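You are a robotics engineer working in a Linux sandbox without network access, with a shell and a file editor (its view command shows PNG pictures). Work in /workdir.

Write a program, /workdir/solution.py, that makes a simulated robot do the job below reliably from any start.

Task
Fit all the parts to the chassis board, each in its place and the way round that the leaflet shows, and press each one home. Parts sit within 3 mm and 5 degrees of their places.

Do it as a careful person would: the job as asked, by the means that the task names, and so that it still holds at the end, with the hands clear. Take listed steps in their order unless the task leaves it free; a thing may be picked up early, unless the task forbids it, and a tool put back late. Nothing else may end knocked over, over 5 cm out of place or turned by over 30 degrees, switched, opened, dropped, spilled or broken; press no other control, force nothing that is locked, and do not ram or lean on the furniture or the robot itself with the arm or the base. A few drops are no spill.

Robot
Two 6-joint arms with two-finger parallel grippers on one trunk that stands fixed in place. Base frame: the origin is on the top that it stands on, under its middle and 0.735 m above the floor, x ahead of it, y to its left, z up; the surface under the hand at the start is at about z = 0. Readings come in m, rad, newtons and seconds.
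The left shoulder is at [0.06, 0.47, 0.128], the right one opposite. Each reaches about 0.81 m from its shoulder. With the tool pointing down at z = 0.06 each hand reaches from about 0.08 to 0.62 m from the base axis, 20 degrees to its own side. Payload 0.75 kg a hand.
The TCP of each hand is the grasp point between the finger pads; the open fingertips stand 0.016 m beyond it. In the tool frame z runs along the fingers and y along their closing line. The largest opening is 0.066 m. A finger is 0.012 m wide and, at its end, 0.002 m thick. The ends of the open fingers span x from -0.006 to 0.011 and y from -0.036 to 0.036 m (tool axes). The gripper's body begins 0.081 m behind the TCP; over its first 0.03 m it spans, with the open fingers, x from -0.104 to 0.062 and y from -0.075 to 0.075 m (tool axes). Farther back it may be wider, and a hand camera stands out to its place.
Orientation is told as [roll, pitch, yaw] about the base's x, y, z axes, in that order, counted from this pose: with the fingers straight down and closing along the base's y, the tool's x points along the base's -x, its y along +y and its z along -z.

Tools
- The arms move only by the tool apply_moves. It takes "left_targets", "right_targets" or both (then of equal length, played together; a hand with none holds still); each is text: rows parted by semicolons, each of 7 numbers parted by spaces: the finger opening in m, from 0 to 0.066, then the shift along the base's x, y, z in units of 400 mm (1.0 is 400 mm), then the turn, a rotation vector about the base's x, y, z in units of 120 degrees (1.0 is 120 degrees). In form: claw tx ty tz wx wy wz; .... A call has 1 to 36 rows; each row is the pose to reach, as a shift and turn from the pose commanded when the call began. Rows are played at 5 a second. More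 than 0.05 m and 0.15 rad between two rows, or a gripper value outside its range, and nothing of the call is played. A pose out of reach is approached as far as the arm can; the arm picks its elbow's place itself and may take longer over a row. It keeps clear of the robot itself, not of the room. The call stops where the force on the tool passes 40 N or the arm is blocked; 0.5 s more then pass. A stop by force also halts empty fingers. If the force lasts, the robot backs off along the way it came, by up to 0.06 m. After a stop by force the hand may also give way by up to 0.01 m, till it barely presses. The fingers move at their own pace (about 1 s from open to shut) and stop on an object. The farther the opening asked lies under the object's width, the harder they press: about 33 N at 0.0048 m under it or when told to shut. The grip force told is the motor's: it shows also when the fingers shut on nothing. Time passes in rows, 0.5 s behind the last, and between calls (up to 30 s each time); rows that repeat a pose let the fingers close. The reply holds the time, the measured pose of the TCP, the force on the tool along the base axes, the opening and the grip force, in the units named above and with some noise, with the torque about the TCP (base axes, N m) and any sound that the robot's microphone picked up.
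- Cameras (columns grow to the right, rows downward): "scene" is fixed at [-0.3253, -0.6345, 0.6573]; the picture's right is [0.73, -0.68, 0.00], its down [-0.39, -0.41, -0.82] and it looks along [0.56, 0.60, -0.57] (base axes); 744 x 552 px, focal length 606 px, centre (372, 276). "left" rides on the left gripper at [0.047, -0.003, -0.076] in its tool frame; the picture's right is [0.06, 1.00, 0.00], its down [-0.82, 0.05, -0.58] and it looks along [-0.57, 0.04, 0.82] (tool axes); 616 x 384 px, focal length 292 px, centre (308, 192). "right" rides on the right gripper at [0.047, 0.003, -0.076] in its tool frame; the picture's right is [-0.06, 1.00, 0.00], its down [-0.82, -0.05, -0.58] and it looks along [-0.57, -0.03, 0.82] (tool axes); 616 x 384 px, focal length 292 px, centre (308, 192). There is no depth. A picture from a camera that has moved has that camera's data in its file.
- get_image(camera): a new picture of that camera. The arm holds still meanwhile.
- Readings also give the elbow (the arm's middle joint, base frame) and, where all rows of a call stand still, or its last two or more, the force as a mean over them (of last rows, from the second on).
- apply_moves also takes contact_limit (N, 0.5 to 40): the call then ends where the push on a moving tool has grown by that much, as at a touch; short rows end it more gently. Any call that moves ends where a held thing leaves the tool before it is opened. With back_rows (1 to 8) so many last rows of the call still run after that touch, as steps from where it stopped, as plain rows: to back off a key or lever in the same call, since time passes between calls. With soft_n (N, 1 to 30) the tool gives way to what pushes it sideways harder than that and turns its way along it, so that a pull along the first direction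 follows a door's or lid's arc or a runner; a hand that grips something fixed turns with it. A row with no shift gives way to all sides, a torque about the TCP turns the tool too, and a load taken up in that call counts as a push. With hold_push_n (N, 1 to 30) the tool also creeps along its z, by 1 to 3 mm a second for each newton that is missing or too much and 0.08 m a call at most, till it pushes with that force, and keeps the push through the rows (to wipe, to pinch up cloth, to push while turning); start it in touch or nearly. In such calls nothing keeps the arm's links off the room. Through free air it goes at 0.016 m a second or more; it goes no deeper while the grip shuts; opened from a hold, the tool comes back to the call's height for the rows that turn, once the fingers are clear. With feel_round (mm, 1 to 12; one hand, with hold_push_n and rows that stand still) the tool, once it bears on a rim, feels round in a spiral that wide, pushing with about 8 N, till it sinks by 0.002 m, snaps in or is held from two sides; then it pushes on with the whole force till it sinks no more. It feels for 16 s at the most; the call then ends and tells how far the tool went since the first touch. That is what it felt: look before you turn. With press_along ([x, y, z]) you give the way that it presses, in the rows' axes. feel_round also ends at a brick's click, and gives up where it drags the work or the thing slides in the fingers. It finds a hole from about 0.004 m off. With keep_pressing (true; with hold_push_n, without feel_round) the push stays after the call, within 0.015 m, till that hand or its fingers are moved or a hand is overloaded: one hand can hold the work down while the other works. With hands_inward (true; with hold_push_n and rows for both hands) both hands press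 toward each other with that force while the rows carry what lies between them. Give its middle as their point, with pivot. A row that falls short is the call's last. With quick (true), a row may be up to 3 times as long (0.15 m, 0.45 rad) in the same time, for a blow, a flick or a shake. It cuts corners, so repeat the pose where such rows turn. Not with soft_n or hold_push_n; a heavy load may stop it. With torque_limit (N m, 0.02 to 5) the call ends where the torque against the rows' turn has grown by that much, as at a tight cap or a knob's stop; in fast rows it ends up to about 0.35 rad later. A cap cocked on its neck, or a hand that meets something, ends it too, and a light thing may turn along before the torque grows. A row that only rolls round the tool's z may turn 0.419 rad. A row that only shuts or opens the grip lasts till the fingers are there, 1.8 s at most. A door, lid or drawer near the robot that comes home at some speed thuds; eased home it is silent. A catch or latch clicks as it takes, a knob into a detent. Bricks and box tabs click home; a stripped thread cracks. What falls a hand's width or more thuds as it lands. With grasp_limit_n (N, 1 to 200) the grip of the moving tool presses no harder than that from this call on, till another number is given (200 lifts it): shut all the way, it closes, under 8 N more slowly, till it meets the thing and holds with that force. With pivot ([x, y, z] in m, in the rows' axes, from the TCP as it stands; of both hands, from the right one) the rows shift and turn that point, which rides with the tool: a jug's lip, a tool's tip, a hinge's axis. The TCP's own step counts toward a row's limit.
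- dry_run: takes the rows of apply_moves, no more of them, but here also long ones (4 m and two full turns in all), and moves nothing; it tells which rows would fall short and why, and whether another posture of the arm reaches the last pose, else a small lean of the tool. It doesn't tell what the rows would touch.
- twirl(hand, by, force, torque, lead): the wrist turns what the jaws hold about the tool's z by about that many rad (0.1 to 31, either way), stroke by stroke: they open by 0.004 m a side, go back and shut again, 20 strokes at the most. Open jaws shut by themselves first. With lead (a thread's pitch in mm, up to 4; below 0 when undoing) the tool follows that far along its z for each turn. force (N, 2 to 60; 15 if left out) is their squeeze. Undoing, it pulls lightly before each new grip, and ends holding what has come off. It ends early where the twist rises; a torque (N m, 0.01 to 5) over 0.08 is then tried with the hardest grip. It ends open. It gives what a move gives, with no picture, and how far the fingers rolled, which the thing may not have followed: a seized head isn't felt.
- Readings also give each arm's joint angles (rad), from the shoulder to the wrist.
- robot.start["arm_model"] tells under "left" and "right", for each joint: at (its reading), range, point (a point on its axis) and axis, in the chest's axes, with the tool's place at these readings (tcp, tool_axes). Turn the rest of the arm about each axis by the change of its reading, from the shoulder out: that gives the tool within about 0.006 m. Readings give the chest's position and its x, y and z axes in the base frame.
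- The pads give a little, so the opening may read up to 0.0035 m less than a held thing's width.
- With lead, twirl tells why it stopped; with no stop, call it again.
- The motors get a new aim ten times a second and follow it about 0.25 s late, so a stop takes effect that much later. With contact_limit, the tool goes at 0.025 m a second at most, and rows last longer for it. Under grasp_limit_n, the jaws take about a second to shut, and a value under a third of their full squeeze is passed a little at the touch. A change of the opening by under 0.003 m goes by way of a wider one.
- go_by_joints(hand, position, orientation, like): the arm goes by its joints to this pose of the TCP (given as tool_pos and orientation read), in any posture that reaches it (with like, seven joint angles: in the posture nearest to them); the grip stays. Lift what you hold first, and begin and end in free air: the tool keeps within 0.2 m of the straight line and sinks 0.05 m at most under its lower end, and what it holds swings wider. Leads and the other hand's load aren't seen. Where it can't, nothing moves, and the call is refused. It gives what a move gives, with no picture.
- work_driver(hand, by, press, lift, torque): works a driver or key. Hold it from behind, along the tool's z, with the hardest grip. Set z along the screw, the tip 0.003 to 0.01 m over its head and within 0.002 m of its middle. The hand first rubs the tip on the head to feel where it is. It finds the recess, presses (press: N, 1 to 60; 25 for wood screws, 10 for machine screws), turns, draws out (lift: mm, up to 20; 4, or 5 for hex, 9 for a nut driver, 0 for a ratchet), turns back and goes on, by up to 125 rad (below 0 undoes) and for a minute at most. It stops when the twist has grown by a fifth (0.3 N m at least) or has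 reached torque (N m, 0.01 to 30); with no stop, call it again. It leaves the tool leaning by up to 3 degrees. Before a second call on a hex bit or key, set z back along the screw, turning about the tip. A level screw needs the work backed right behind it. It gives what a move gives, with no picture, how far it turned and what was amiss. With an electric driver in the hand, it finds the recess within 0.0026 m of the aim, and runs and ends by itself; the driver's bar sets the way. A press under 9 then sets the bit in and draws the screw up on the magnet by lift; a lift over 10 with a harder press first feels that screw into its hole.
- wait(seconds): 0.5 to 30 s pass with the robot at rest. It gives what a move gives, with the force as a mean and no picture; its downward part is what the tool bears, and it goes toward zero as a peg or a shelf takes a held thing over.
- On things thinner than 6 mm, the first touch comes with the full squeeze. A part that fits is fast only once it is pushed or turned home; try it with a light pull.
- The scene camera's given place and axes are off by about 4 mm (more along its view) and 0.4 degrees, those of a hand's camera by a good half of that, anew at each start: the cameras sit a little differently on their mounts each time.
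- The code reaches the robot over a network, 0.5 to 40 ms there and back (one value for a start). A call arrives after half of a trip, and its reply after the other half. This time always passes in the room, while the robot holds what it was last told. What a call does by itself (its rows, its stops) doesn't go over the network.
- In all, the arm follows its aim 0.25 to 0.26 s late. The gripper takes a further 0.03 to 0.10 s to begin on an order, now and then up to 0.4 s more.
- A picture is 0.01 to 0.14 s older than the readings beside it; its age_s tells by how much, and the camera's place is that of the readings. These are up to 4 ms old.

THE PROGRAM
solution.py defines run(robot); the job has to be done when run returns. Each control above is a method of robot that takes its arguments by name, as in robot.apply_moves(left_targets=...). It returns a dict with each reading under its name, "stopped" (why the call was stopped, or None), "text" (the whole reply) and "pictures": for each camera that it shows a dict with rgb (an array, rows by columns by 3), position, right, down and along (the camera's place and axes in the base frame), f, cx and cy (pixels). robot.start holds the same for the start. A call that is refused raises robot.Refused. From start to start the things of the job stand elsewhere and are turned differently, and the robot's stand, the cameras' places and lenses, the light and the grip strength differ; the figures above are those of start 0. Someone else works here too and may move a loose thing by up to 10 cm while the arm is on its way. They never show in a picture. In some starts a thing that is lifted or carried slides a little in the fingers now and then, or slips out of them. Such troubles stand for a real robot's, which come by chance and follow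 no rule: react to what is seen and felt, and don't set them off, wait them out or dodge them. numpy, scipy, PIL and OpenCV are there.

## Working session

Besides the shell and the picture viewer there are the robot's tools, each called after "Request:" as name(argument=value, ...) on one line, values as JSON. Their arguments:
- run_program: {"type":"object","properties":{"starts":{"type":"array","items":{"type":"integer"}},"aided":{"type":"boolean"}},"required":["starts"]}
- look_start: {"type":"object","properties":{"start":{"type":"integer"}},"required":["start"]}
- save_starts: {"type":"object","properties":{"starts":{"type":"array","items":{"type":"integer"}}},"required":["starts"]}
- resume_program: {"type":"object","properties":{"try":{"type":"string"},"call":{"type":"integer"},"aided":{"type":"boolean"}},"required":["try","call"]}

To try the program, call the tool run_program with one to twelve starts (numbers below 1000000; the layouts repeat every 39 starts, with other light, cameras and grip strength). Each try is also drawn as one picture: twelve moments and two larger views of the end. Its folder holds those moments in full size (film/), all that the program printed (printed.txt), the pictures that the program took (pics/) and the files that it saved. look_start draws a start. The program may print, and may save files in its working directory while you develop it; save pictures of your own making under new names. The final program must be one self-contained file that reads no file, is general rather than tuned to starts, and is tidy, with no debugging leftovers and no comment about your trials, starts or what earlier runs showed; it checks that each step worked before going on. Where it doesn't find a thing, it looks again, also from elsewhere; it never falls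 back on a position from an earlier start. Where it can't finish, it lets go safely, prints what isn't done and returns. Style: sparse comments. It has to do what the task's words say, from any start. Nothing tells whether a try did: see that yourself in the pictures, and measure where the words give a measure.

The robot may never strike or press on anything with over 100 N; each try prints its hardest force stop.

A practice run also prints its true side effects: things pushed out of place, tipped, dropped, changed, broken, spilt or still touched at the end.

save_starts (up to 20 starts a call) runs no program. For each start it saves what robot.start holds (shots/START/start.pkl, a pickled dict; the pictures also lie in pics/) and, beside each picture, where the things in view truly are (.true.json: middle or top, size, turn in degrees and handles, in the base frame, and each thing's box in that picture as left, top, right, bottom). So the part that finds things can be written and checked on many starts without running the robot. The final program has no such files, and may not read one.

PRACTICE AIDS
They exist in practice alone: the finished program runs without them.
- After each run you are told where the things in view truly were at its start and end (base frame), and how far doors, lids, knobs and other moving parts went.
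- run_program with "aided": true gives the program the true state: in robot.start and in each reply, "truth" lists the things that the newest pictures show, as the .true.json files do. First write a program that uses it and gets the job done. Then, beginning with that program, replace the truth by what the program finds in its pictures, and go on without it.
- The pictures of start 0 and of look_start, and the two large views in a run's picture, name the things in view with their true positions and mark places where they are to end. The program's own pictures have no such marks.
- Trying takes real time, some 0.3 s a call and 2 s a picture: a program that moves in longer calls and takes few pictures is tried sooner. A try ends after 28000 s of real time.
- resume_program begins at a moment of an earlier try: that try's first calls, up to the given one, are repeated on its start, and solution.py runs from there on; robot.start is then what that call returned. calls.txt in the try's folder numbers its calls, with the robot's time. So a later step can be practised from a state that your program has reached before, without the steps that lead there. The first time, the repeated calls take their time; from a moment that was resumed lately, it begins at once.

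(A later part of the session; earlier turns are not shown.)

```bash
cd /workdir && cat src/30_views.py src/35_search.py src/40_furniture.py
```

```text
# ---------------------------------------------------------------- pictures

WIDTH, HEIGHT, FOCAL = 616, 384, 291.5
LENS = np.array([[FOCAL, 0, (WIDTH - 1) / 2], [0, FOCAL, (HEIGHT - 1) / 2], [0, 0, 1]])
CAST = np.float32([0.6, 0.14, 0.08])
HALF_RAYS = np.stack(np.meshgrid(np.arange(0.5, WIDTH, 2), np.arange(0.5, HEIGHT, 2), 1), -1)[:, :, 0] @ np.linalg.inv(LENS).T


def pixels(points):
    return points[..., :2] / np.maximum(points[..., 2:], 1e-4) * FOCAL + LENS[:2, 2]


def pixel_motion(points):
    """Derivative of the pixels by the points, in the camera's frame."""
    J = np.zeros(points.shape[:-1] + (2, 3))
    J[..., 0, 0] = J[..., 1, 1] = 1
    J[..., 2] = -points[..., :2] / points[..., 2:]
    return J * FOCAL / points[..., 2:, None]


def nudge(offset):
    return pose(turn(0, offset[1] / FOCAL) @ turn(1, -offset[0] / FOCAL))


def sample(image, uv, method=cv2.INTER_LINEAR):
    if not uv.size:
        return np.zeros(uv.shape[:-1] + image.shape[2:], image.dtype)
    grid = np.clip(uv, -1000, 5000).astype(np.float32).reshape(len(uv), -1, 2)
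    return cv2.remap(image, grid, None, method, borderMode=cv2.BORDER_REPLICATE).reshape(uv.shape[:-1] + image.shape[2:])


def draw(camera, things, depth, material):
    for model, T in things:
        M = inv(camera) @ T
        for solid in model.solids:
            corners = apply(M, solid.corners)
            uv = pixels(corners) / 2
            (x0, y0), (x1, y1) = np.clip([uv.min(0), uv.max(0) + 2], 0, [WIDTH / 2, HEIGHT / 2]).astype(int)
            if x1 > x0 and y1 > y0 and corners[:, 2].max() > 0:
                window = np.s_[y0:y1, x0:x1]
                t = solid.hit(inv(M)[:3, 3], HALF_RAYS[window].reshape(-1, 3) @ M[:3, :3]).reshape(y1 - y0, -1)
                nearer = (t < depth[window]) & (t > 0)
                depth[window][nearer], material[window][nearer] = t[nearer], solid.material


class View:
    """A picture with the depth and the material that the known things have in it."""

    def __init__(self, rgb, camera, things, slack=0.3 * MM):
        self.rgb, self.camera, self.slack = rgb.astype(np.float32), camera, slack
        self.depth = np.full(HALF_RAYS.shape[:2], 9, np.float32)
        self.material = np.zeros(HALF_RAYS.shape[:2], np.uint8)
        draw(camera, things, self.depth, self.material)
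        hiding = self.depth - np.float32(0.005) * (self.material == MATERIALS.index('robot'))
        self.nearest = cv2.erode(hiding, np.ones((3, 3)), borderValue=0)

    @cached_property
    def tints(self):
        tints = tint(cv2.GaussianBlur(self.rgb, (0, 0), 0.7))
        known = np.isin(self.material, [MATERIALS.index(m) for m in ('wood', 'mat', 'foam')]) & (self.depth < 0.5)
        if known.sum() > 1500:
            tints -= np.median(tints[::2, ::2][known] - TINT_TABLE[self.material[known], :3], 0).clip(-CAST, CAST)
        return tints

    @cached_property
    def background(self):
        """How well the known things explain each pixel."""
        total = 0.3 * likelihood(self.tints, 0) + 0.02
        for material in np.unique(self.material):
            near = cv2.resize(cv2.dilate(np.uint8(self.material == material), np.ones((3, 3))), (WIDTH, HEIGHT)) > 0
            total[near] += likelihood(self.tints[near], material)
        return total

    def seen_from(self, frame):
        view = copy.copy(self)
        view.camera = inv(frame) @ self.camera
        return view

    def nudged(self, offset):
        """The same picture from a camera so turned that everything shifts by the offset, in pixels."""
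        view = copy.copy(self)
        view.camera = self.camera @ nudge(offset)
        return view

    def sees(self, points, tolerance=4 * MM):
        free = sample(self.nearest, pixels(points) / 2 - 0.25, cv2.INTER_NEAREST)
        return (points[..., 2] > 0.03) & (points[..., 2] * 0.98 < free + tolerance)

    def find_edges(self, model, T, reach):
        """Searches across each edge of the model for the likeliest edge of the picture."""
        M = inv(self.camera) @ T
        point, along, distinct, owner = model.visible_edges(inv(M)[:3, 3])
        seen = self.sees(apply(M, point))
        point, along, distinct, owner = point[seen], along[seen], distinct[seen], owner[seen]
        local = apply(M, point)
        motion = pixel_motion(local) @ M[:3, :3]
        tangent = (motion @ along[..., None])[..., 0]
        length, tangent = norm(tangent), unit(tangent)
        normal = tangent[:, ::-1] * (1, -1)
        steps = np.arange(-2 * reach - 1.5, 2 * reach + 1.6, 0.5)
        line = pixels(local)[:, None] + steps[:, None] * normal[:, None]
        profile = sum(sample(self.rgb, line + k * tangent[:, None], cv2.INTER_CUBIC) for k in (-1.5, -0.5, 0.5, 1.5)) / 4
        change = profile[:, 3:] - profile[:, :-3]
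        slope = norm(change) * (change.sum(-1) * model.sheen[owner, None] >= 0)
        contrast = slope / (norm(profile[:, 3:] + profile[:, :-3]) / 2 + 40)
        before, peak, after = slope[:, :-2], slope[:, 1:-1], slope[:, 2:]
        offset = steps[1:-4] + 0.75 + 0.25 * (after - before) / np.maximum(2 * peak - before - after, 1e-6)
        strength = (contrast ** 2 / (contrast ** 2 + 0.1 ** 2))[:, 1:-1] * ((peak >= before) & (peak > after))
        best = np.arange(len(point)), (strength * np.exp(-0.5 * (offset / reach) ** 2)).argmax(1)
        pull = (normal[:, None] @ motion)[:, 0]
        return point, pull, np.clip(offset[best], -99, 99), strength[best], length * distinct, normal, owner


def spread(length, angle):
    return (length,) * 3 + (angle,) * 3


def refine(model, T, views, reaches=(4, 3, 2, 1.5, 1, 1), doubt=spread(0.01, 0.3)):
    return fit_edges(model, T, views, reaches, doubt)[0]


def fit_edges(model, T, views, reaches, doubt):
    """Moves the model onto the pictures' edges, which may shift by their slack: pose, covariance and shifts."""
    start, shifts = T, np.zeros((len(views), 2))
    slack = [FOCAL * v.slack / norm(at(T, model.centre) - v.camera[:3, 3]) for v in views]
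    prior = 1 / np.r_[doubt, np.repeat(slack, 2)] ** 2
    for reach in reaches:
        rows, errors, weights = [], [], []
        for k, view in enumerate(views):
            point, pull, offset, strength, length, normal, _ = view.nudged(shifts[k]).find_edges(model, T, reach)
            J = np.zeros((len(point), len(prior)))
            J[:, :3], J[:, 3:6], J[:, 6 + 2 * k:8 + 2 * k] = pull, np.cross(point - model.centre, pull), normal
            rows.append(J)
            errors.append(offset)
            weights.append(strength * length / reach ** 2)
        J, error, weight = map(np.concatenate, (rows, errors, weights))
        drift = np.r_[log6(about(-model.centre, inv(start) @ T)), shifts.ravel()]
        step = 0 * drift
        for scale in (1, 0.6, 0.4):
            w = weight / (1 + ((error - J @ step) / (scale * reach)) ** 2)
            step = np.linalg.solve(J.T * w @ J + np.diag(prior), J.T * w @ error - prior * drift)
        T, shifts = T @ about(model.centre, exp6(step[:6])), shifts + step[6:].reshape(-1, 2)
    return T, np.linalg.inv(J.T * w @ J + np.diag(prior))[:6, :6], shifts


def edge_support(model, T, views):
    """The share of the model's edges that the pictures show, and their length in pixels."""
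    offset, strength, length = map(np.concatenate, zip(*[v.find_edges(model, T, 1.5)[2:5] for v in views]))
    return length @ ((strength > 0.15) & (abs(offset) < 1.3)) / (length.sum() + 1), length.sum()


# ---------------------------------------------------------------- the pose of a part

SIGHT_LINES = sphere_points(240)
ATTITUDES = facing(sphere_points(100)[:, None], np.arange(16) * np.pi / 8).reshape(-1, 3, 3)
QUARTER_TURNS = Rotation.create_group('O').as_matrix()
EDGE_NORMALS = np.float32([(np.cos(a), np.sin(a)) for a in np.arange(8) * np.pi / 8])
HALF_TURN = pose(turn(2, np.pi))


def spread_evenly(weights, count):
    """Indices drawn by weight, in an order in which every beginning is a fair sample too."""
    total = np.cumsum(weights)
    return np.searchsorted(total, (np.arange(0.5, count) * 0.618034 % 1) * total[-1])


@lru_cache(None)
def templates(part):
    rows = []
    for line in SIGHT_LINES:
        point, along, distinct, _ = part.visible_edges(part.centre + 0.16 * line)
        face, area, material = part.visible_faces(part.centre + 0.16 * line)
        length = norm(np.cross(along, line)) * distinct
        e, f = spread_evenly(length, 96), spread_evenly(area, 48)
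        rows.append((np.r_[point[e], face[f]] - part.centre, unit(along[e]), length.sum(), area.sum(), material[f]))
    *shapes, material = map(np.array, zip(*rows))
    used, channel = np.unique(material, return_inverse=True)
    return *map(np.float32, shapes), used, channel.reshape(material.shape)


def colour_vote(tints, background, material):
    own = likelihood(tints, material) + 0.05 * likelihood(tints, 0) + 0.6 * background * (material in SHINY)
    return np.log(own / background + 1e-9).clip(-3, 3) / 3


def merit(part, edges, faces):
    return edges / part.radius + 5 * faces / part.radius ** 2


class Crop:
    """Tables that tell, round one place in a view, how each edge or face point fits and where it is drawn."""
    SIZE, BLURS = 96, (7, 3.5, 1.7)

    def __init__(self, view, part, centre, radius):
        n, self.part, self.eye = self.SIZE, part, view.camera[:3, 3]
        self.axes = facing(unit(centre - self.eye), 0.0)
        self.focal = n / 2 * norm(centre - self.eye) / radius
        line = (np.arange(n) + 0.5 - n / 2) / self.focal
        rays = np.stack(np.meshgrid(line, line, 1), -1)[:, :, 0] @ self.axes.T @ view.camera[:3, :3]
        uv = pixels(rays)
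        self.free = sample(view.nearest, uv / 2 - 0.25, cv2.INTER_NEAREST) / rays[..., 2].clip(0.1) + 8 * MM
        clear = self.free > norm(centre - self.eye) - radius
        colours = [colour_vote(sample(view.tints, uv), sample(view.background, uv), m) * clear
                   for m in templates(part)[4]]
        rgb = cv2.GaussianBlur(sample(view.rgb, uv), (0, 0), 0.7)
        gx, gy = np.gradient(rgb, axis=(1, 0)) / (norm(rgb) + 40)[..., None]
        across = np.array([norm(c * gx + s * gy) for c, s in EDGE_NORMALS])
        near = cv2.GaussianBlur(cv2.dilate(np.max(colours, 0), np.ones((5, 5))), (0, 0), 1.5)
        edges = across ** 2 / (across ** 2 + 0.05 ** 2) * (across / (across.max(0) + 1e-9)) ** 6 * clear
        edges *= np.clip(0.8 + 0.6 * near, 0, 1)
        self.votes = np.float32([*(edges - 0.25), *colours]).ravel()
        self.pulls = []
        for blur in self.BLURS:
            soft = np.array([cv2.GaussianBlur(a, (0, 0), blur) for a in (*edges, *np.clip(colours, 0, 1))])
            pull = np.stack(np.gradient(np.log(soft + 0.01), axis=(2, 1)), -1) * blur ** 2
            normal = unit(pull)
            normal[:8] = EDGE_NORMALS[:, None, None]
            top = soft[8:].max((1, 2), keepdims=True) + 0.01
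            weight = np.r_[soft[:8] / (soft[:8] + 0.6 / blur), top * (1 - soft[8:] / top) ** 2 * soft[8:] / (soft[8:] + 0.01)]
            table = np.concatenate([normal, dot(pull, normal)[..., None], weight[..., None]], -1)
            self.pulls.append(np.float32(table).reshape(-1, 4))

    def look_up(self, R, centre, count, level):
        points, along, length, area, _, channel = templates(self.part)
        k = ((self.eye - centre)[:, None] @ R @ SIGHT_LINES.T)[:, 0].argmax(1)
        to_crop = np.float32(R.transpose(0, 2, 1) @ self.axes)
        arms = points[:, np.r_[:count, 96:96 + count // 2]][k] @ to_crop
        local = arms + np.float32((centre - self.eye) @ self.axes)[:, None]
        tangent = along[k, :count] @ to_crop
        bins = np.rint(np.arctan2(tangent[..., 0], -tangent[..., 1]) * (8 / np.pi)).astype(int) % 8
        scale = np.float32(self.focal) / local[..., 2]
        x, y = [(local[..., i] * scale + self.SIZE / 2).astype(int).clip(0, self.SIZE - 1) for i in (0, 1)]
        seen = local[..., 2] < self.free[y, x]
        index = (np.c_[bins, 8 + channel[k, :count // 2]] * self.SIZE + y) * self.SIZE + x
        votes = self.votes[index] * seen
        nx, ny, error, weight = np.moveaxis(self.pulls[level].take(index, 0), -1, 0)
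        ax, ay, az = np.moveaxis(arms, -1, 0)
        J = np.stack([nx, ny, -(nx * ax + ny * ay) / local[..., 2], -az * ny, az * nx, ax * ny - ay * nx], 1)
        weighted, spin = J * (weight * seen)[:, None], np.kron(np.eye(2), self.axes)
        score = merit(self.part, votes[:, :count].mean(1) * length[k], votes[:, count:].mean(1) * area[k])
        return score, spin @ (weighted @ J.transpose(0, 2, 1)) @ spin.T, spin @ (weighted @ (error / scale)[..., None])


def evidence(part, T, view):
    """How well the view bears the pose out, and the most that it could."""
    point, _, offset, strength, length, _, _ = view.find_edges(part, T, 1.5)
    M = inv(view.camera) @ T
    length = length * apply(M, point)[:, 2] / FOCAL
    face, area, material = part.visible_faces(inv(M)[:3, 3])
    local = apply(M, face)
    area = area * view.sees(local)
    tints, background = sample(view.tints, pixels(local)), sample(view.background, pixels(local))
    faces = sum(area[material == m] @ colour_vote(tints, background, m)[material == m] for m in np.unique(material))
    edges = length @ (strength * np.exp(-0.5 * (offset / 1.2) ** 2) - 0.25)
    return np.array([merit(part, edges, faces), merit(part, 0.75 * length.sum(), area.sum())])


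def pose_gap(part, A, B):
    twins = (B, B @ HALF_TURN) if part.symmetric else (B,)
    turned = np.min([angle_between(A, twin) for twin in twins], 0)
    return norm(at(A, part.centre) - at(B, part.centre)) / part.radius + turned


def distinct_poses(part, poses, scores, count, gap):
    chosen, scores = [], np.array(scores, float)
    while len(chosen) < count and scores.max() > -np.inf:
        chosen.append(scores.argmax())
        scores[pose_gap(part, poses, poses[chosen[-1]]) < gap] = -np.inf
    return chosen


def descend(part, crops, poses, levels, count):
    R, centre = poses[:, :3, :3], at(poses, part.centre)
    damping = np.diag([1, 1, 1] + [0.2 * part.radius ** 2] * 3) * 0.01 * count
    for level in levels:
        _, H, g = map(sum, zip(*[crop.look_up(R, centre, count, level) for crop in crops]))
        step = 1.4 * np.linalg.solve(H + damping, g)[..., 0]
        R, centre = rotation(step[:, 3:]) @ R, centre + step[:, :3]
    return pose(R, centre - R @ part.centre), sum(crop.look_up(R, centre, count, 0)[0] for crop in crops)


def rough_poses(part, views, centre, doubt, count=8):
    crops = [Crop(view, part, centre, part.radius + doubt) for view in views]
    attitudes = ATTITUDES[np.arange(len(ATTITUDES)) % 16 < (8 if part.symmetric else 16)]
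    poses, scores = descend(part, crops, pose(attitudes, centre - attitudes @ part.centre), (0, 0, 1, 1), 24)
    poses, scores = descend(part, crops, poses[distinct_poses(part, poses, scores, 160, 0.2)], (1, 1, 2, 2), 48)
    best = poses[distinct_poses(part, poses, scores, 30, 0.25)]
    spins = np.r_[about(part.body_centre, pose(QUARTER_TURNS)), pose(turn(2, np.arange(0.4, 6, 0.4)))]
    poses = np.r_[best, (best[:3, None] @ spins).reshape(-1, 4, 4)]
    poses, scores = descend(part, crops, poses, (1, 2, 2, 2), 96)
    chosen = distinct_poses(part, poses, scores, count, 0.3)
    return poses[chosen], scores[chosen] / len(views)


def assess(part, T, views, reaches):
    """Refines a pose; returns it with the evidence for it and the most that there could be."""
    T, _, shifts = fit_edges(part, T, views, reaches, spread(0.01, 0.3))
    return T, *np.mean([evidence(part, T, view.nudged(offset)) for view, offset in zip(views, shifts)], 0)


@lru_cache(None)
def lookalikes(part):
    """Turns that leave the bulk of the part in place."""
    spins = pose(turn(2, np.arange(6) * np.pi / 3))
    turns = about(part.body_centre, np.r_[pose(QUARTER_TURNS), spins, spins @ pose(turn(0, np.pi))])
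    misfit = np.array([np.percentile(part.distance(apply(T, part.faces[0])), 80) for T in turns])
    return np.array([turns[k] for k in distinct_poses(part, turns, -misfit, 99, 0.6) if misfit[k] < 1.5 * MM])


def recognise(part, views, centre, doubt, hints=(), favour=lambda T: 0):
    """The part's likeliest pose, the share of the evidence that it has and its lead over other poses."""
    fits, scores, tried = [], [], []
    starts, reaches = (*rough_poses(part, views, centre, doubt, 5)[0], *hints), (3, 2, 1.5, 1)
    for _ in range(3):
        for start in starts:
            fits.append(assess(part, start, views, reaches))
            scores.append(fits[-1][1] + favour(fits[-1][0]))
        best, *rivals = distinct_poses(part, np.array([fit[0] for fit in fits]), scores, 2, 0.5)
        T, found, most = fits[best]
        if any(pose_gap(part, T, old) < 0.05 for old in tried):
            break
        tried.append(T)
        starts, reaches = T @ lookalikes(part), (2, 1.5, 1)
    return T, found / (most + 0.1), scores[best] - max([scores[k] for k in rivals], default=0)


# ---------------------------------------------------------------- chassis, mat and leaflet

CELL = 4 * MM
FLOOR = np.stack(np.meshgrid(np.arange(0, 0.7, CELL), np.arange(-0.7, 0.7, CELL), 0, indexing='ij'), -1)[:, :, 0]
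ON_TABLE = (0.01, 0.01, 1e-5, 1e-5, 1e-5, 0.05)


def looks_like(view, name):
    rivals = sum(likelihood(view.tints, MATERIALS.index(m)) for m in ('unknown', 'wood', 'mat'))
    return cv2.medianBlur(np.uint8(likelihood(view.tints, MATERIALS.index(name)) > rivals), 5)


def from_above(view, image, height):
    points = apply(inv(view.camera), FLOOR + height * UP)
    return sample(np.float32(image), pixels(points)) * view.sees(points)


def match_plan(plan, model, values, yaws, height):
    """For each yaw, the place where the model's footprint best covers the plan, and how well."""
    n = int(model.radius / CELL) + 3
    found = []
    for yaw in yaws:
        stamp = np.zeros((2 * n + 1, 2 * n + 1), np.float32)
        for solid in model.solids:
            corners = np.int32(np.rint((solid.corners @ turn(2, yaw).T)[:, 1::-1] / CELL)) + n
            cv2.fillConvexPoly(stamp, cv2.convexHull(corners), values.get(MATERIALS[solid.material], 0))
        fit = cv2.filter2D(plan, -1, stamp, borderType=cv2.BORDER_CONSTANT)
        found.append((fit.max(), pose(turn(2, yaw), FLOOR.reshape(-1, 3)[fit.argmax()] + height * UP)))
    return [T for _, T in sorted(found, key=lambda pair: -pair[0])]


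def find_chassis(view, guess=None):
    """The chassis as this one picture shows it, with the covariance, or None."""
    mask = looks_like(view, 'pcb')
    plain = copy.copy(view)
    plain.rgb = cv2.GaussianBlur(np.float32(np.dstack([mask] * 3)) * 150 + 50, (0, 0), 1)
    if guess is None:
        guess = match_plan(from_above(view, 2.0 * mask - 1, BOARD_HEIGHT), OUTLINE, {'silk': 1, 'hole': -2},
                           np.arange(0, 2 * np.pi, 0.1), BOARD_HEIGHT)[0]
    for start, lift in itertools.product((guess, guess @ about(OUTLINE.centre, HALF_TURN)), (0, 0.02, -0.02)):
        T = refine(OUTLINE, shift(lift * UP) @ start, [plain], (30, 20, 14, 10, 7, 5, 4), spread(0.02, 0.07))
        T, covariance, _ = fit_edges(PRINT, T, [view], (5, 4, 3, 2, 1.5, 1.5), spread(0.02, 0.07))
        share, length = edge_support(PRINT, T, [view])
        if share > 0.6 and length > 1200:
            return T, covariance
    return None


def find_mat(views):
    plan = np.sign(sum(from_above(v, 2.0 * looks_like(v, 'foam') - 1, MAT.high[2]) for v in views))
    T = match_plan(plan, MAT, {'foam': 1}, np.arange(-0.3, 0.31, 0.02) - np.pi / 2, 0)[0]
    return refine(MAT, T, views, (8, 5, 3, 2, 1.5), ON_TABLE)


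def find_leaflet(mat, views):
    fits = [refine(LEAFLET, mat @ shift((0, y, 0)), views, (8, 6, 4, 3, 2, 1.5), ON_TABLE) for y in (0.155, 0.165, 0.175)]
    return max(fits, key=lambda T: np.prod(edge_support(LEAFLET, T, views)))
```

```bash
cd /workdir && cat src/50_arm.py src/55_grips.py
```

```text
# ---------------------------------------------------------------- an arm

OPEN, EMPTY = 0.066, 0.0003
ERROR_SPREAD = np.r_[[0.015] * 3, [0.04] * 3, [0.003] * 3, [0.008] * 3, 0.0012, 0.0012, 0.004, [0.003] * 3]
FRICTION = np.array([4.7, 11.7, 8.8, 2.5, 2.3, 6.4]) / 1000
STIFFNESS = np.array([90, 215, 240, 50, 95, 15])
SOFTNESS = np.array([0, 2.45, 2.65, 9.5, 6, 5]) / 1000


def camera_pose(picture):
    u, _, v = np.linalg.svd(np.array([picture['right'], picture['down'], picture['along']]).T)
    return pose(u @ v, picture['position'])


def adjoint(T):
    R = T[:3, :3]
    return np.block([[R, np.cross(T[:3, 3], R.T).T], [0 * R, R]])


def fingers(tool, opening):
    return [(model, tool @ shift((0, side * opening / 2, 0))) for side, model in FINGERS.items()]


def hand(tool, opening):
    return fingers(tool, opening) + [(PALM, tool), (CAMERA_BODY, tool)]


@lru_cache(None)
def hand_points(spacing):
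    """Points on the shut hand, densest at the fingertips, and the way each goes as it opens."""
    clouds = [(PALM.cloud(max(0.018, 2 * spacing)), 0), (CAMERA_BODY.cloud(2 * spacing), 0)]
    for side, model in FINGERS.items():
        for scale, low, high in ((0.6, -0.008, 1), (1, -0.04, -0.008), (1.6, -1, -0.04)):
            points = model.cloud(scale * spacing)
            clouds.append((points[(points[:, 2] > low) & (points[:, 2] <= high)], side))
    return np.concatenate([c for c, _ in clouds]), np.concatenate([0 * c + (0, side / 2, 0) for c, side in clouds])


def hand_cloud(opening, spacing=0.012):
    points, ways = hand_points(spacing)
    return points + np.minimum(opening, OPEN)[..., None, None] * ways


class Arm:
    """Joint angles are those that the motors read; poses are true ones once the errors are known."""

    def __init__(self, name, start):
        self.name, self.side = name, 1 if name == 'left' else -1
        self.shoulder = shift((0.06, 0.47 * self.side, 0.128))
        self.errors, self.squint = np.zeros(18), pose()
        self.read(start)
        self.mount_reading = inv(self.reading) @ camera_pose(start['pictures'][name])
        self.command = pose(DOWN, self.reading[:3, 3] + 0.0085 * UP)
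        self.command_known, self.lead = False, np.array([-FRICTION, FRICTION])
        self.opening, self.part, self.grip, self.trail = OPEN, None, None, self.q[None]

    def read(self, reply):
        roll, pitch, yaw = reply[self.name + '_orientation']
        self.reading = pose(turn(2, yaw) @ turn(1, pitch) @ turn(0, roll) @ DOWN, reply[self.name + '_tool_pos'])
        self.q = solve_joints(inv(self.shoulder) @ self.reading)
        self.angles = list(reply[self.name + '_joint angles'])
        self.width, self.force = reply[self.name + '_width'], np.array(reply[self.name + '_ft_force'])

    def joints_of_picture(self, picture):
        return solve_joints(inv(self.shoulder) @ camera_pose(picture) @ inv(self.mount_reading))

    @property
    def base(self):
        return self.shoulder @ exp6(self.errors[6:12])

    @property
    def mount(self):
        return self.mount_reading @ exp6(self.errors[12:])

    @property
    def tool(self):
        return self.tool_at(self.q)

    @property
    def commanded_joints(self):
        return solve_joints(inv(self.shoulder) @ self.command)

    def tool_at(self, q):
        return self.base @ chain(q + self.errors[:6])[2]

    def joints_for(self, tool):
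        return solve_joints(inv(self.base) @ tool) - self.errors[:6]

    def joints_to_look(self, eyes, directions, rolls):
        """What is looked at comes a little above the picture's middle, clear of the fingers."""
        return self.joints_for(pose(facing(directions, rolls) @ turn(0, -0.25), eyes) @ inv(self.mount))

    def command_for(self, q, heading):
        """The joint command that leaves the arm at q, against its weight and its joints' friction."""
        return q - SOFTNESS * gravity_torque(q) + (self.lead * [1 - heading, 1 + heading]).mean(0)

    def strain(self, force, point):
        """How far the joints' commands must lie ahead of them to push with this force at this point."""
        axes, points, tool = chain(self.q + self.errors[:6])
        return np.cross(axes, at(tool, point) - points) @ force / STIFFNESS

    def links(self, q):
        axes, points, _ = chain(q + self.errors[:6])
        poses = []
        for a, b in ((points[..., 0, :], points[..., 2, :]), (points[..., 2, :], points[..., 4, :])):
            y, z = axes[..., 1, :], unit(b - a)
            poses.append(self.base @ pose(np.stack([np.cross(y, z), y, z], -1), a))
        return list(zip(LINKS, poses))

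    def load(self):
        return [(self.part, self.tool @ self.grip)] if self.part else []

    def body(self):
        return hand(self.tool, self.width) + self.links(self.q)

    def room(self, q, things):
        """Clearance of hand, load and forearm in each of the postures."""
        cloud = hand_cloud(max(self.width, self.opening))
        if self.part:
            cloud = np.r_[cloud, apply(self.grip, self.part.cloud(0.008))]
        points = apply(self.tool_at(q), cloud)
        (upper, upper_pose), (fore, fore_pose) = self.links(q)
        own = clearance(apply(inv(upper_pose), points), [(upper, pose())])
        return np.minimum(own, clearance(np.concatenate([points, apply(fore_pose, fore.cloud(0.04))], -2), things))

    def route(self, goal, things, margin=0.02):
        """Postures from here to the goal with free straight ways between them, or None."""
        ends = np.array([self.q, goal])
        tools, tight = self.tool_at(ends), self.room(ends, things) - 0.002

        def free(postures):
            away = abs(postures[:, None] - ends).max(-1)
            return self.room(postures, things) >= np.minimum(margin, (tight + 0.04 * away).min(-1))

        def open_between(a, b):
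            return free(np.linspace(a, b, int(abs(a - b) @ (25, 25, 25, 12, 12, 7)) + 3)).all()

        if open_between(*ends):
            self.trail = np.r_[self.trail, ends][-12:]
            return ends
        rng = np.random.default_rng(0)
        lifts = [shift(d * UP) @ tools @ shift(-b * UP) for d in (0, 0.04, 0.1, 0.16) for b in (0, 0.04, 0.1) if d or b]
        strays = ends + rng.normal(size=(200, 2, 6)) * rng.uniform(0.03, 0.2, (200, 2, 1)) * (1, 1, 1, 2, 2, 3)
        strays = np.concatenate([q[free(q)][:20] for q in np.swapaxes(strays, 0, 1)])
        near = np.r_[self.joints_for(np.concatenate(lifts)), strays, self.trail]
        mixed = self.q + (goal - self.q) * rng.uniform(-0.3, 1.3, (150, 6)).clip(0, 1) + rng.normal(0, 0.25, (150, 6))
        nodes = np.r_[near, mixed - rng.random((150, 1)) * (0, 0.7, 0, 0, 0, 0)]
        nodes = np.r_[ends, nodes[(joint_room(nodes) > 0) & free(nodes)]]
        cost = norm((nodes[:, None] - nodes) * (1, 1, 1, 0.5, 0.5, 0.3)) + 0.1
        cost[0, 1], checked = np.inf, set()
        for _ in range(300):
            before, path = dijkstra(cost, indices=0, return_predecessors=True)[1], [1]
            while path[0] > 0:
                path.insert(0, before[path[0]])
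            if path[0] < 0:
                break
            for i, j in zip(path, path[1:]):
                if (i, j) not in checked and not open_between(nodes[i], nodes[j]):
                    cost[i, j] = np.inf
                    cost[:, j] += 0.1
                    cost[i] += 0.1
                    break
                checked.add((i, j))
            else:
                self.trail = np.r_[self.trail, nodes[path]][-12:]
                return nodes[path]
        return None


def calibrate(arms, sightings, chassis):
    """Fits the arms' errors and the chassis' place to sightings: (arm, q, chassis in camera, covariance)."""
    for rounds in range(8):
        A = np.diag(np.r_[ERROR_SPREAD, ERROR_SPREAD, 1, 1, 1] ** -2.0)
        b = -A @ np.r_[arms[0].errors, arms[1].errors, 0, 0, 0]
        for arm, q, seen, covariance in sightings:
            k, to_board = 18 * arms.index(arm), inv(chassis @ shift(PRINT.centre))
            axes, points, _ = chain(q + arm.errors[:6])
            camera = arm.tool_at(q) @ arm.mount
            J = np.zeros((6, 39))
            J[:, k:k + 6] = adjoint(to_board @ arm.base) @ np.c_[np.cross(points, axes), axes].T
            J[:, k + 6:k + 18] = np.c_[adjoint(to_board @ arm.base), adjoint(to_board @ camera)]
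            J[:, 36:] = -adjoint(to_board @ chassis)[:, (0, 1, 5)]
            error = -log6(about(-PRINT.centre, inv(chassis) @ camera @ seen))
            jitter = adjoint(to_board @ camera) * np.repeat([0.00015, 0.0006], 3)
            W = np.linalg.inv(covariance + jitter @ jitter.T)
            W /= 1 + (rounds > 1) * (error @ W @ error) / 20
            A, b = A + J.T @ W @ J, b + J.T @ W @ error
        step = np.linalg.solve(A, b)
        arms[0].errors, arms[1].errors = arms[0].errors + step[:18], arms[1].errors + step[18:36]
        chassis = chassis @ pose(turn(2, step[38]), (*step[36:38], 0))
    return chassis


# ---------------------------------------------------------------- ways to hold a part

PAD = np.array([1.75, 0, 11]) * MM
CLOSING_FRAMES = [*turn(2, np.arange(12) * np.pi / 12), turn(0, np.pi / 2)]
HAND_FLIP = about(PAD, HALF_TURN)
PASSING = 2.5
SPARES = ((0.014, 0), (0.006, 1.5))


class Grips:
    """Poses of a part in the tool's frame, each with the width held and a cost."""

    def __init__(self, poses, widths, costs):
        self.poses, self.widths, self.costs = np.array(poses), np.array(widths), np.array(costs, float)

    def __getitem__(self, k):
        return Grips(self.poses[k], self.widths[k], self.costs[k])

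    def __len__(self):
        return len(self.costs)

    def cost_like(self, grip):
        """The cost of a measured grip, judged by the known ones near it."""
        apart = norm(at(inv(self.poses), PAD) - at(inv(grip), PAD)) / 0.004 + angle_between(self.poses, grip) / 0.3
        return (self.costs + np.maximum(apart - 1, 0) ** 2).min()

    def varied(self, costs, count):
        """Indices of cheap grips that differ from each other."""
        tools, costs, chosen = inv(self.poses), np.array(costs), []
        pads = at(tools, PAD)
        while len(chosen) < count and costs.min(initial=np.inf) < np.inf:
            k = costs.argmin()
            chosen.append(k)
            costs += 1.5 * np.exp(-(angle_between(tools, tools[k]) / 0.4) ** 2 - (norm(pads - pads[k]) / 0.008) ** 2)
            costs[k] = np.inf
        return np.array(chosen, int)


def reliefs(part, axes):
    """How far the part stands out toward each finger, in mm on a grid of 1 mm, and where both sides are level."""
    line = np.arange(-int(part.radius / MM) - 3, int(part.radius / MM) + 4) * MM
    grid = part.body_centre + line[:, None, None] * axes[:, 2] + line[:, None] * axes[:, 0]
    maps = []
    for out in (axes[:, 1], -axes[:, 1]):
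        depth = np.min([solid.hit(grid.reshape(-1, 3) + 0.1 * out, -out) for solid in part.solids], 0)
        relief = np.float32(100 - np.minimum(depth, 0.2) / MM).reshape(len(line), -1)
        maps.append(cv2.morphologyEx(relief, cv2.MORPH_CLOSE, np.ones((5, 5))))
    return grid, np.array(maps), (np.hypot(*np.gradient(maps, axis=(1, 2))) < 0.2).all(0) & (maps[0] > -99)


def pad_contact(maps, level):
    """For each place of the pads, where they come to rest and how much of them bears."""
    z, x = np.mgrid[-50:51, -50:51]
    finger = (z <= 6) & (abs(x) <= 8 - 0.28 * z)
    rest = np.array([np.max([cv2.dilate(relief, np.uint8(finger & (z > back))) - recess
                             for back, recess in ((-18, 0), (-35, 1), (-50, 3))], 0) for relief in maps])
    share, weights = 0, {-4: 0.1, -2: 0.25, 0: 0.3, 2: 0.25, 4: 0.1}
    for i, j in itertools.product(weights, weights):
        share += weights[i] * weights[j] * (np.roll(np.where(level, maps, -999), (i, j), (1, 2)) > rest - 0.6).all(0)
    return rest, cv2.blur(share, (3, 3))


@lru_cache(None)
def grips_of(part):
    frames = [frame for frame in CLOSING_FRAMES if reliefs(part, frame)[2].sum() > 20]
    rows = []
    for frame, angle in itertools.product(frames, np.arange(24) * np.pi / 12):
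        axes = frame @ turn(1, angle)
        grid, maps, level = reliefs(part, axes)
        rest, share = pad_contact(maps, level)
        good = (share > 0.33) & (rest.sum(0) < 56)
        centres = grid[good] + (rest[0] - rest[1])[good, None] / 2 * MM * axes[:, 1]
        widths, away = rest.sum(0)[good] * MM, norm(grid[good] - part.body_centre)
        costs = 0.2 / share[good] ** 2 + (away / 0.025) ** 2 + 60 * np.maximum(widths - 0.042, 0)
        spacing = max(2.1, np.sqrt(good.sum() * len(frames) / 60)) * MM
        while costs.min(initial=np.inf) < np.inf:
            k = costs.argmin()
            grip = shift(PAD) @ inv(pose(axes, centres[k]))
            rows += [(G, widths[k], costs[k]) for G in (grip, HAND_FLIP @ grip)]
            costs[norm(centres - centres[k]) < spacing] = np.inf
    return Grips(*zip(*rows))


def hand_gaps(tools, openings, things, spacing=0.005):
    """The room that the hand has in each pose, beyond a margin that grows from its fingertips back."""
    margins = 0.06 * (0.016 - hand_points(spacing)[0][:, 2])
    return np.concatenate([[]] + [
        clearance(apply(tools[k:k + 200], hand_cloud(openings[k:k + 200], spacing)), things, 0.02, margins)
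        for k in range(0, len(tools), 200)])


def tightness(gaps):
    return np.where(gaps > 0.2 * MM, (np.maximum(2.5 - gaps / MM, 0) / 1.3) ** 2, np.inf)


def reach_cost(arm, tools):
    ways = (tools, tools @ shift(-0.035 * UP), shift(0.035 * UP) @ tools)
    room = np.min([joint_room(arm.joints_for(T)) for T in ways], 0)
    return np.where(room > 0.04, 5 * np.maximum(0.25 - room, 0), np.inf)


def placed_costs(arm, grips, T, costs, spare, things):
    """Adds to the costs what it takes to have each grip on the part at T, with the fingers open by spare."""
    tools = T @ inv(grips.poses)
    costs = costs + reach_cost(arm, tools)
    k = np.flatnonzero(costs < np.inf)
    k = k[hand_gaps(tools[k], grips.widths[k] + spare, things, 0.02) > 0]
    k = k[np.argsort(costs[k])[:500]]
    result = np.full(len(grips), np.inf)
    if len(k):
        upper, (fore, fore_pose) = arm.links(arm.joints_for(tools[k]))
        bulk = apply(tools[k], PALM.cloud(0.024)), apply(tools[k] @ shift(-0.035 * UP), PALM.cloud(0.024))
        bulk = np.concatenate(bulk, 1)
        room = np.min([clearance(apply(fore_pose, fore.cloud(0.04)), things), clearance(bulk, FIXTURES),
                       clearance(apply(inv(upper[1]), bulk), [(upper[0], pose())])], 0)
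        k = k[room > 0.02]
        result[k] = costs[k] + tightness(hand_gaps(tools[k], grips.widths[k] + spare, things))
    return result


def pick_costs(arm, grips, T, spare, things):
    upward = grips.poses[:, :3, :3] @ T[2, :3]
    costs = grips.costs + 1.5 * (1 + upward[:, 2]) + 3 * upward[:, 1] ** 2
    return placed_costs(arm, grips, T, np.where(upward[:, 2] < 0, costs, np.inf), spare, things)


def seat_costs(arm, part, grips, seat, things):
    """Pressing is safest with an upright hand that holds the part low, over its middle and across its pins."""
    pads, upward = at(inv(grips.poses), PAD), grips.poses[:, :3, 2]
    costs = (1.5 * grips.costs + 4 * (1 + upward[:, 2]) + (norm(pads[:, :2]) / (0.25 * part.radius)) ** 2
             + (pads[:, 2] / 0.04) ** 2 + 0.7 * abs(grips.poses[:, 1, 0]) * part.pinned)
    return placed_costs(arm, grips, seat, np.where(upward[:, 2] < -0.4, costs, np.inf), 0.004, things)


def passing_costs(givers, takers, limits):
    """For each pair of grips, what it costs to have both on the part at once; dearer ones than limits are left out."""
    costs = np.full((len(givers), len(takers)), np.inf)
    for row, grip, width, limit in zip(costs, givers.poses, givers.widths, limits + 0 * costs.clip(0, 1)):
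        tools, giver = grip @ inv(takers.poses), hand(pose(), width + 0.005)
        least = PASSING + 2 * np.maximum(tools[:, 2, 2] + 0.3, 0)
        k = np.flatnonzero((tools[:, 2, 2] < 0.3) & (least < limit))
        k = k[hand_gaps(tools[k], takers.widths[k] + 0.008, giver, 0.02) > 0]
        row[k] = least[k] + tightness(hand_gaps(tools[k], takers.widths[k] + 0.008, giver))
    return costs


class Plan:
    """Weighs the ways in which a part can go from hand to hand and into its seat."""

    def __init__(self, arms, part, chassis, things):
        self.arms, self.part, self.things, self.grips = arms, part, things, grips_of(part)
        self.seats = [chassis @ part.seat @ twin for twin in (pose(), HALF_TURN)[:1 + part.symmetric]]
        self.final = {arm: self.seating(arm, self.grips).min(0) for arm in arms}

    def seating(self, arm, grips):
        return np.array([seat_costs(arm, self.part, grips, seat, self.things) for seat in self.seats])

    def onward(self, arm, held, spent, limit):
        """The cheapest way under limit from one of the held grips: cost, which one, and the taker's grip."""
        best = limit, None, None
        other = self.arms[arm is self.arms[0]]
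        takers = self.grips.varied(self.final[other], 70)
        ahead = self.final[other][takers]
        for passes in (1, 2):
            if passes == 2:
                last = self.grips.varied(self.final[arm], 30)
                slack = best[0] - spent.min(initial=np.inf) - PASSING - self.final[arm][last]
                takers = self.grips.varied(self.grips.costs, 250 if (slack > PASSING).any() else 0)
                ahead = self.grips.costs[takers, None]
                ahead = ahead + passing_costs(self.grips[last], self.grips[takers], (slack - ahead).T).T + self.final[arm][last]
                ahead = ahead.min(1, initial=np.inf)
            known = spent[:, None] + ahead
            total = known + passing_costs(held, self.grips[takers], best[0] - known)
            if total.min(initial=np.inf) < best[0]:
                i, j = np.unravel_index(total.argmin(), total.shape)
                best = total[i, j], i, takers[j]
        return best

    def pick(self, T, things, shunned):
        """The cheapest way to take the part from T: cost, arm, grip and the fingers' spare opening."""
        best, options = (40, None, None, None), []
        for arm in self.arms:
            costs = np.array([pick_costs(arm, self.grips, T, spare, things) + extra for spare, extra in SPARES])
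            options.append((arm, costs.min(0) + shunned(arm, T @ inv(self.grips.poses)), costs.argmin(0)))
        for arm, costs, spares in options:
            k = (costs + self.final[arm]).argmin()
            if costs[k] + self.final[arm][k] < best[0]:
                best = costs[k] + self.final[arm][k], arm, k, SPARES[spares[k]][0]
        for arm, costs, spares in sorted(options, key=lambda option: option[1].min()):
            first = self.grips.varied(costs, 50)
            cost, i, _ = self.onward(arm, self.grips[first], costs[first], best[0])
            if i is not None:
                best = cost, arm, first[i], SPARES[spares[first[i]]][0]
        return best
```

```bash
cd /workdir && cat src/60_bench.py src/65_survey.py
```

```text
# ---------------------------------------------------------------- moving and looking

JOINT_STEP = np.array([0.065, 0.07, 0.08, 0.13, 0.12, 0.14])
UNSURVEYED = (Model([box('unknown', (0, 700), 700, (0, 85))]), pose())
UNSEEN_LEAFLET = (Model([Solid('unknown', [(x, y, z) for y in (-380, 380) for x, z in ((450, 0), (610, 280), (700, 0))])]),
                  pose())


class Setback(Exception):
    """A step did not work out."""


class Bench:
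    """The two arms and what is known about the things round them."""

    def __init__(self, robot):
        self.robot, self.rng = robot, np.random.default_rng(1)
        self.arms = [Arm(name, robot.start) for name in ('left', 'right')]
        self.chassis = self.mat = self.leaflet = None
        self.keep_out = [UNSURVEYED, UNSEEN_LEAFLET]
        self.loose, self.fitted, self.last_seen, self.sounds = {}, [], {}, []

    def other(self, arm):
        return self.arms[arm is self.arms[0]]

    def furniture(self):
        found = ((CHASSIS, self.chassis), (MAT, self.mat), (LEAFLET, self.leaflet), (TABLE, pose()))
        return [(model, T) for model, T in found[:4 if self.mat is not None else 1] if T is not None] + FIXTURES

    def scenery(self, but=None):
        parts = [*self.loose.items(), *[(part, self.chassis @ part.seat) for part in self.fitted]]
        return self.furniture() + [(part, T) for part, T in parts if part is not but]

    def obstacles(self, arm, but=None):
        other = self.other(arm)
        return self.scenery(but) + self.keep_out + BOUNDS + other.body() + (other.load() if other.part is not but else [])

    def ground(self, points):
        """The height of the furniture under the points."""
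        tops, depth = points.reshape(-1, 3) * (1, 1, 0) + UP, 1
        for model, T in self.furniture():
            for solid in model.solids:
                if solid.material != MATERIALS.index('pocket'):
                    depth = np.minimum(depth, solid.hit(apply(inv(T), tops), -T[2, :3]))
        return 1 - depth.reshape(points.shape[:-1])

    def take_in(self, reply):
        self.sounds.append(str(reply.get('heard')))
        for arm in self.arms:
            arm.read(reply)

    def check_loads(self):
        for arm in self.arms:
            if arm.part and arm.width < EMPTY:
                part, arm.part = arm.part, None
                if self.other(arm).part is not part:
                    self.last_seen[part] = at(arm.tool, PAD)
                    raise Setback('it slipped out of the fingers')

    def send(self, arm, commands, **options):
        """Plays joint commands; returns the reason of a stop, if any."""
        poses = list(arm.shoulder @ chain(np.array(commands))[2])
        poses[:1] = straight(arm.command, poses[0], 0.045, 0.145)
        stop = None
        while poses and not stop:
            start, rows = arm.command, []
            while poses and len(rows) < 36 and angle_between(start, poses[0]) < 2:
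                arm.command = poses.pop(0)
                spin = Rotation.from_matrix(arm.command[:3, :3] @ start[:3, :3].T).as_rotvec()
                rows.append((arm.opening, *(arm.command - start)[:3, 3] / 0.4, *spin / np.radians(120)))
            text = '; '.join(' '.join(f'{value:.6f}' for value in row) for row in rows)
            reply = self.robot.apply_moves(**{arm.name + '_targets': text}, **options)
            self.take_in(reply)
            stop = reply['stopped'] or next((key for key in reply if 'out of reach' in key), None)
        if stop:
            arm.command, arm.command_known = arm.reading, False
            self.take_in(self.robot.wait(seconds=1))
        self.check_loads()
        return stop

    def set_opening(self, arm, opening):
        arm.opening = min(opening, OPEN)
        self.send(arm, [arm.commanded_joints])

    def restate(self, arm):
        """Rows count from the commanded pose, so after a stop that is given outright once."""
        q = arm.q - SOFTNESS * gravity_torque(arm.q)
        command = arm.shoulder @ chain(q)[2]
        try:
            reply = self.robot.go_by_joints(
                hand=arm.name, position=command[:3, 3].tolist(), like=arm.angles,
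                orientation=Rotation.from_matrix(command[:3, :3] @ DOWN).as_euler('xyz').tolist())
        except self.robot.Refused:
            dbg('go_by_joints refused', sys.exc_info()[1])
            return
        self.take_in(reply)
        arm.command, arm.command_known = command, not reply['stopped']

    def trace(self, arm, tools, strain=0):
        """Leads the tool through the poses; returns the reason of a stop and the way that the joints last went."""
        postures, mark, heading, commands = arm.joints_for(np.array(tools)), arm.q, np.zeros(6), []
        for q in postures:
            heading = np.clip(heading + (q - mark) / 0.002, -1, 1)
            commands.append(arm.command_for(q, heading) + strain)
            mark = q
        return self.send(arm, commands), heading

    def glide(self, arm, goal, pace=0.006, learn=0.5):
        """Moves the tool straight to the goal; in free air it learns from where the joints stop."""
        stop, heading = self.trace(arm, straight(arm.tool, goal, pace, 0.05))
        if not stop:
            miss = (arm.joints_for(goal) - arm.q).clip(-0.008, 0.008)
            arm.lead += learn * miss * np.array([heading < -0.99, heading > 0.99])
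        return stop

    def relax(self, arm):
        self.send(arm, [arm.command_for(arm.q, np.zeros(6))])

    def settle(self, arm, goal, tolerance, point=PAD):
        for attempt in range(12):
            if self.glide(arm, goal):
                raise Setback('the arm was stopped')
            miss = at(arm.tool, point) - at(goal, point)
            if norm(miss * (1, 1, 0.6)) < tolerance * (1 + attempt / 8) and angle_between(arm.tool, goal) < 0.015:
                dbg('settled', attempt + 1, miss / MM)
                return True
        dbg('not settled', miss / MM)
        return False

    def follow(self, arm, postures):
        rows = [arm.commanded_joints]
        for a, b in zip(postures, postures[1:]):
            goal = arm.command_for(b, np.sign(b - a))
            for count in itertools.count(2):
                ramp = np.minimum(np.arange(count) + 1, np.arange(count, 0, -1)).clip(0, 3)
                leg = rows[-1] + np.r_[0, ramp.cumsum() / ramp.sum()][:, None] * (goal - rows[-1])
                tools = chain(leg)[2]
                if ((abs(np.diff(leg, axis=0)) <= JOINT_STEP).all() and angle_between(tools[1:], tools[:-1]).max() < 0.14
                        and norm(np.diff(tools[:, :3, 3], axis=0)).max() < 0.04):
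                    break
            rows += list(leg[1:])
        return self.send(arm, rows[1:] + rows[-1:])

    def travel(self, arm, goal):
        for _ in range(3):
            if not arm.command_known:
                self.restate(arm)
            postures = arm.route(goal, self.obstacles(arm))
            if postures is None:
                dbg('no route', arm.name, arm.q, goal)
                return False
            if not self.follow(arm, postures):
                return True
        return False

    def reach(self, arm, goal):
        if self.travel(arm, goal):
            return
        for each in (arm,) if self.other(arm).part else (self.other(arm), arm):
            if self.park(each) and self.travel(arm, goal):
                return
        raise Setback('there is no free way for the arm')

    def park(self, arm):
        goal = arm.joints_for(pose(DOWN, (0.29, 0.36 * arm.side, 0.2)))
        return abs(goal - arm.q)[:5].max() < 0.05 or self.travel(arm, np.r_[goal[:5], arm.q[5].clip(-2, 2)])

    def make_room(self, arm, postures):
        other = self.other(arm)
        if arm.room(np.array(postures), other.body() + other.load()).min() < 0.02:
            self.park(other)

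    def stand_off(self, arm, tool, direction):
        """The nearest pose in that direction from which the hand can travel."""
        tools = shift(np.arange(0.03, 0.11, 0.01)[:, None] * direction) @ tool
        postures = arm.joints_for(tools)
        room = arm.room(postures, self.obstacles(arm)).clip(-1, 0.022)
        return tools[np.argmax(room - np.cumsum((joint_room(postures) < 0) | (room < -0.003)))]

    def shoot(self, arm):
        picture = self.robot.get_image(camera=arm.name)['pictures'][arm.name]
        arm.q = arm.joints_of_picture(picture)
        return Shot(np.asarray(picture['rgb']), arm, arm.q, arm.width, self.other(arm).body())

    def free_choices(self, arm, postures, costs, margin, count, things=None):
        """Indices of the cheapest postures that leave the margin to the things."""
        order = np.flatnonzero(joint_room(postures) > 0.04)
        order, found = order[np.argsort(costs[order])], []
        for k in range(0, len(order), 150):
            batch = order[k:k + 150]
            found += list(batch[arm.room(postures[batch], things or self.obstacles(arm)) > margin])
            if len(found) >= count:
                break
        return np.array(found[:count], int)

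    def aim(self, arm, target, distance, preference, size=0.02):
        """Brings the camera to a free place with a clear sight of the target, from a preferred direction."""
        lines = unit(self.rng.normal(size=(12000, 3)))
        lines = lines[lines[:, 2] > 0.3]
        far = self.rng.uniform(1, 1.7, len(lines))
        eyes = target + lines * (far * distance)[:, None]
        q = arm.joints_to_look(eyes, -lines, self.rng.uniform(0, 2 * np.pi, len(lines)))
        cost = 0.015 * abs((q - arm.q) / JOINT_STEP).max(1) + far - preference(lines)
        order = self.free_choices(arm, q, cost, 0.02, 200)
        spots = target + size * np.r_[EYE, -EYE[:2], [0 * UP]] * 0.6
        eyes = np.repeat(eyes[order], len(spots), 0)
        rays = np.tile(spots, (len(order), 1)) - eyes
        hidden = np.zeros(len(eyes), bool)
        for model, T in self.scenery() + self.other(arm).body():
            if not isinstance(model, Part) or norm(at(T, model.centre) - target) > 0.008:
                for solid in model.solids:
                    hidden |= solid.hit(apply(inv(T), eyes), rays @ T[:3, :3]) < 1
        best = order[np.argsort(cost[order] + 1.5 * hidden.reshape(-1, len(spots)).mean(1))[:4]]
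        return any(self.travel(arm, q[k]) for k in best)


class Shot:
    def __init__(self, rgb, arm, q, width, others):
        self.rgb, self.arm, self.q, self.width, self.others = rgb, arm, q, width, others
        self.squint = pose()

    @property
    def camera(self):
        return self.arm.tool_at(self.q) @ self.arm.mount @ self.squint

    def view(self, things, slack=0.3 * MM):
        return View(self.rgb, self.camera, things + self.others + fingers(self.arm.tool_at(self.q), self.width), slack)


def find_bearings(bench):
    """Calibrates both arms on the board and finds chassis, mat and leaflet; returns the pictures."""
    shots, sightings = [], []
    for arm in bench.arms:
        bench.park(bench.other(arm))
        taken = []
        for attempt in range(26):
            centre = np.array((0.33, 0.04 * arm.side, BOARD_HEIGHT)) if bench.chassis is None else bench.chassis[:3, 3]
            n, sure = 1500, min(len(taken), 4) / 4
            lines = unit(UP + bench.rng.uniform(-1, 1, (n, 3)) * (1, 1, 0) * (0.3 + 0.5 * sure))
            eyes = centre + bench.rng.uniform(-0.03, 0.03, (n, 3)) + lines * bench.rng.uniform(0.28 - 0.09 * sure, 0.3, (n, 1))
            q = arm.joints_to_look(eyes, -lines, bench.rng.uniform(0, 2 * np.pi, n))
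            q = q[joint_room(q) > 0.05]
            q = q[arm.room(q, bench.obstacles(arm)) > 0.024]
            novelty = np.min([norm((q - old) * (3, 3, 3, 1, 1.5, 0.5)) for old in taken], 0) if taken else 0
            if not bench.travel(arm, q[np.argmax(novelty - 0.02 * abs((q - arm.q) / JOINT_STEP).max(1))]):
                continue
            shots.append(bench.shoot(arm))
            view = shots[-1].view([], 1e-6)
            found = find_chassis(view, bench.chassis if len(taken) > 2 else None)
            if found:
                taken.append(arm.q)
                sightings.append((arm, arm.q, inv(view.camera) @ found[0], found[1]))
                if bench.chassis is None:
                    bench.chassis = level(found[0], BOARD_HEIGHT)
                bench.chassis = calibrate(bench.arms, sightings, bench.chassis)
                if len(taken) == 11:
                    break
        if len(taken) < 6:
            raise Setback('the chassis board is not to be seen')
    bench.mat = find_mat([shot.view(bench.furniture()) for shot in shots])
    bench.leaflet = find_leaflet(bench.mat, [shot.view(bench.furniture()) for shot in shots])
    bench.keep_out = [UNSURVEYED]
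    return shots


def level(T, height):
    return pose(turn(2, np.arctan2(T[1, 0], T[0, 0])), (*T[:2, 3], height))


# ---------------------------------------------------------------- finding the parts

def close_ups(bench, target, size, shots, count):
    """Adds pictures of the target from new directions until there are count of them."""
    def preference(lines):
        had = [unit(shot.camera[:3, 3] - target) for shot in shots]
        return lines[:, 2] - sum(2 * np.exp(-(norm(lines - line) / 0.7) ** 2) for line in had)

    for arm in sorted(bench.arms, key=lambda arm: -arm.side * target[1]):
        while len(shots) < count and not arm.part:
            arm.opening = OPEN
            bench.park(bench.other(arm))
            if not bench.aim(arm, target, 0.115 + 0.6 * size, preference, size):
                break
            shots.append(bench.shoot(arm))
    return shots
```

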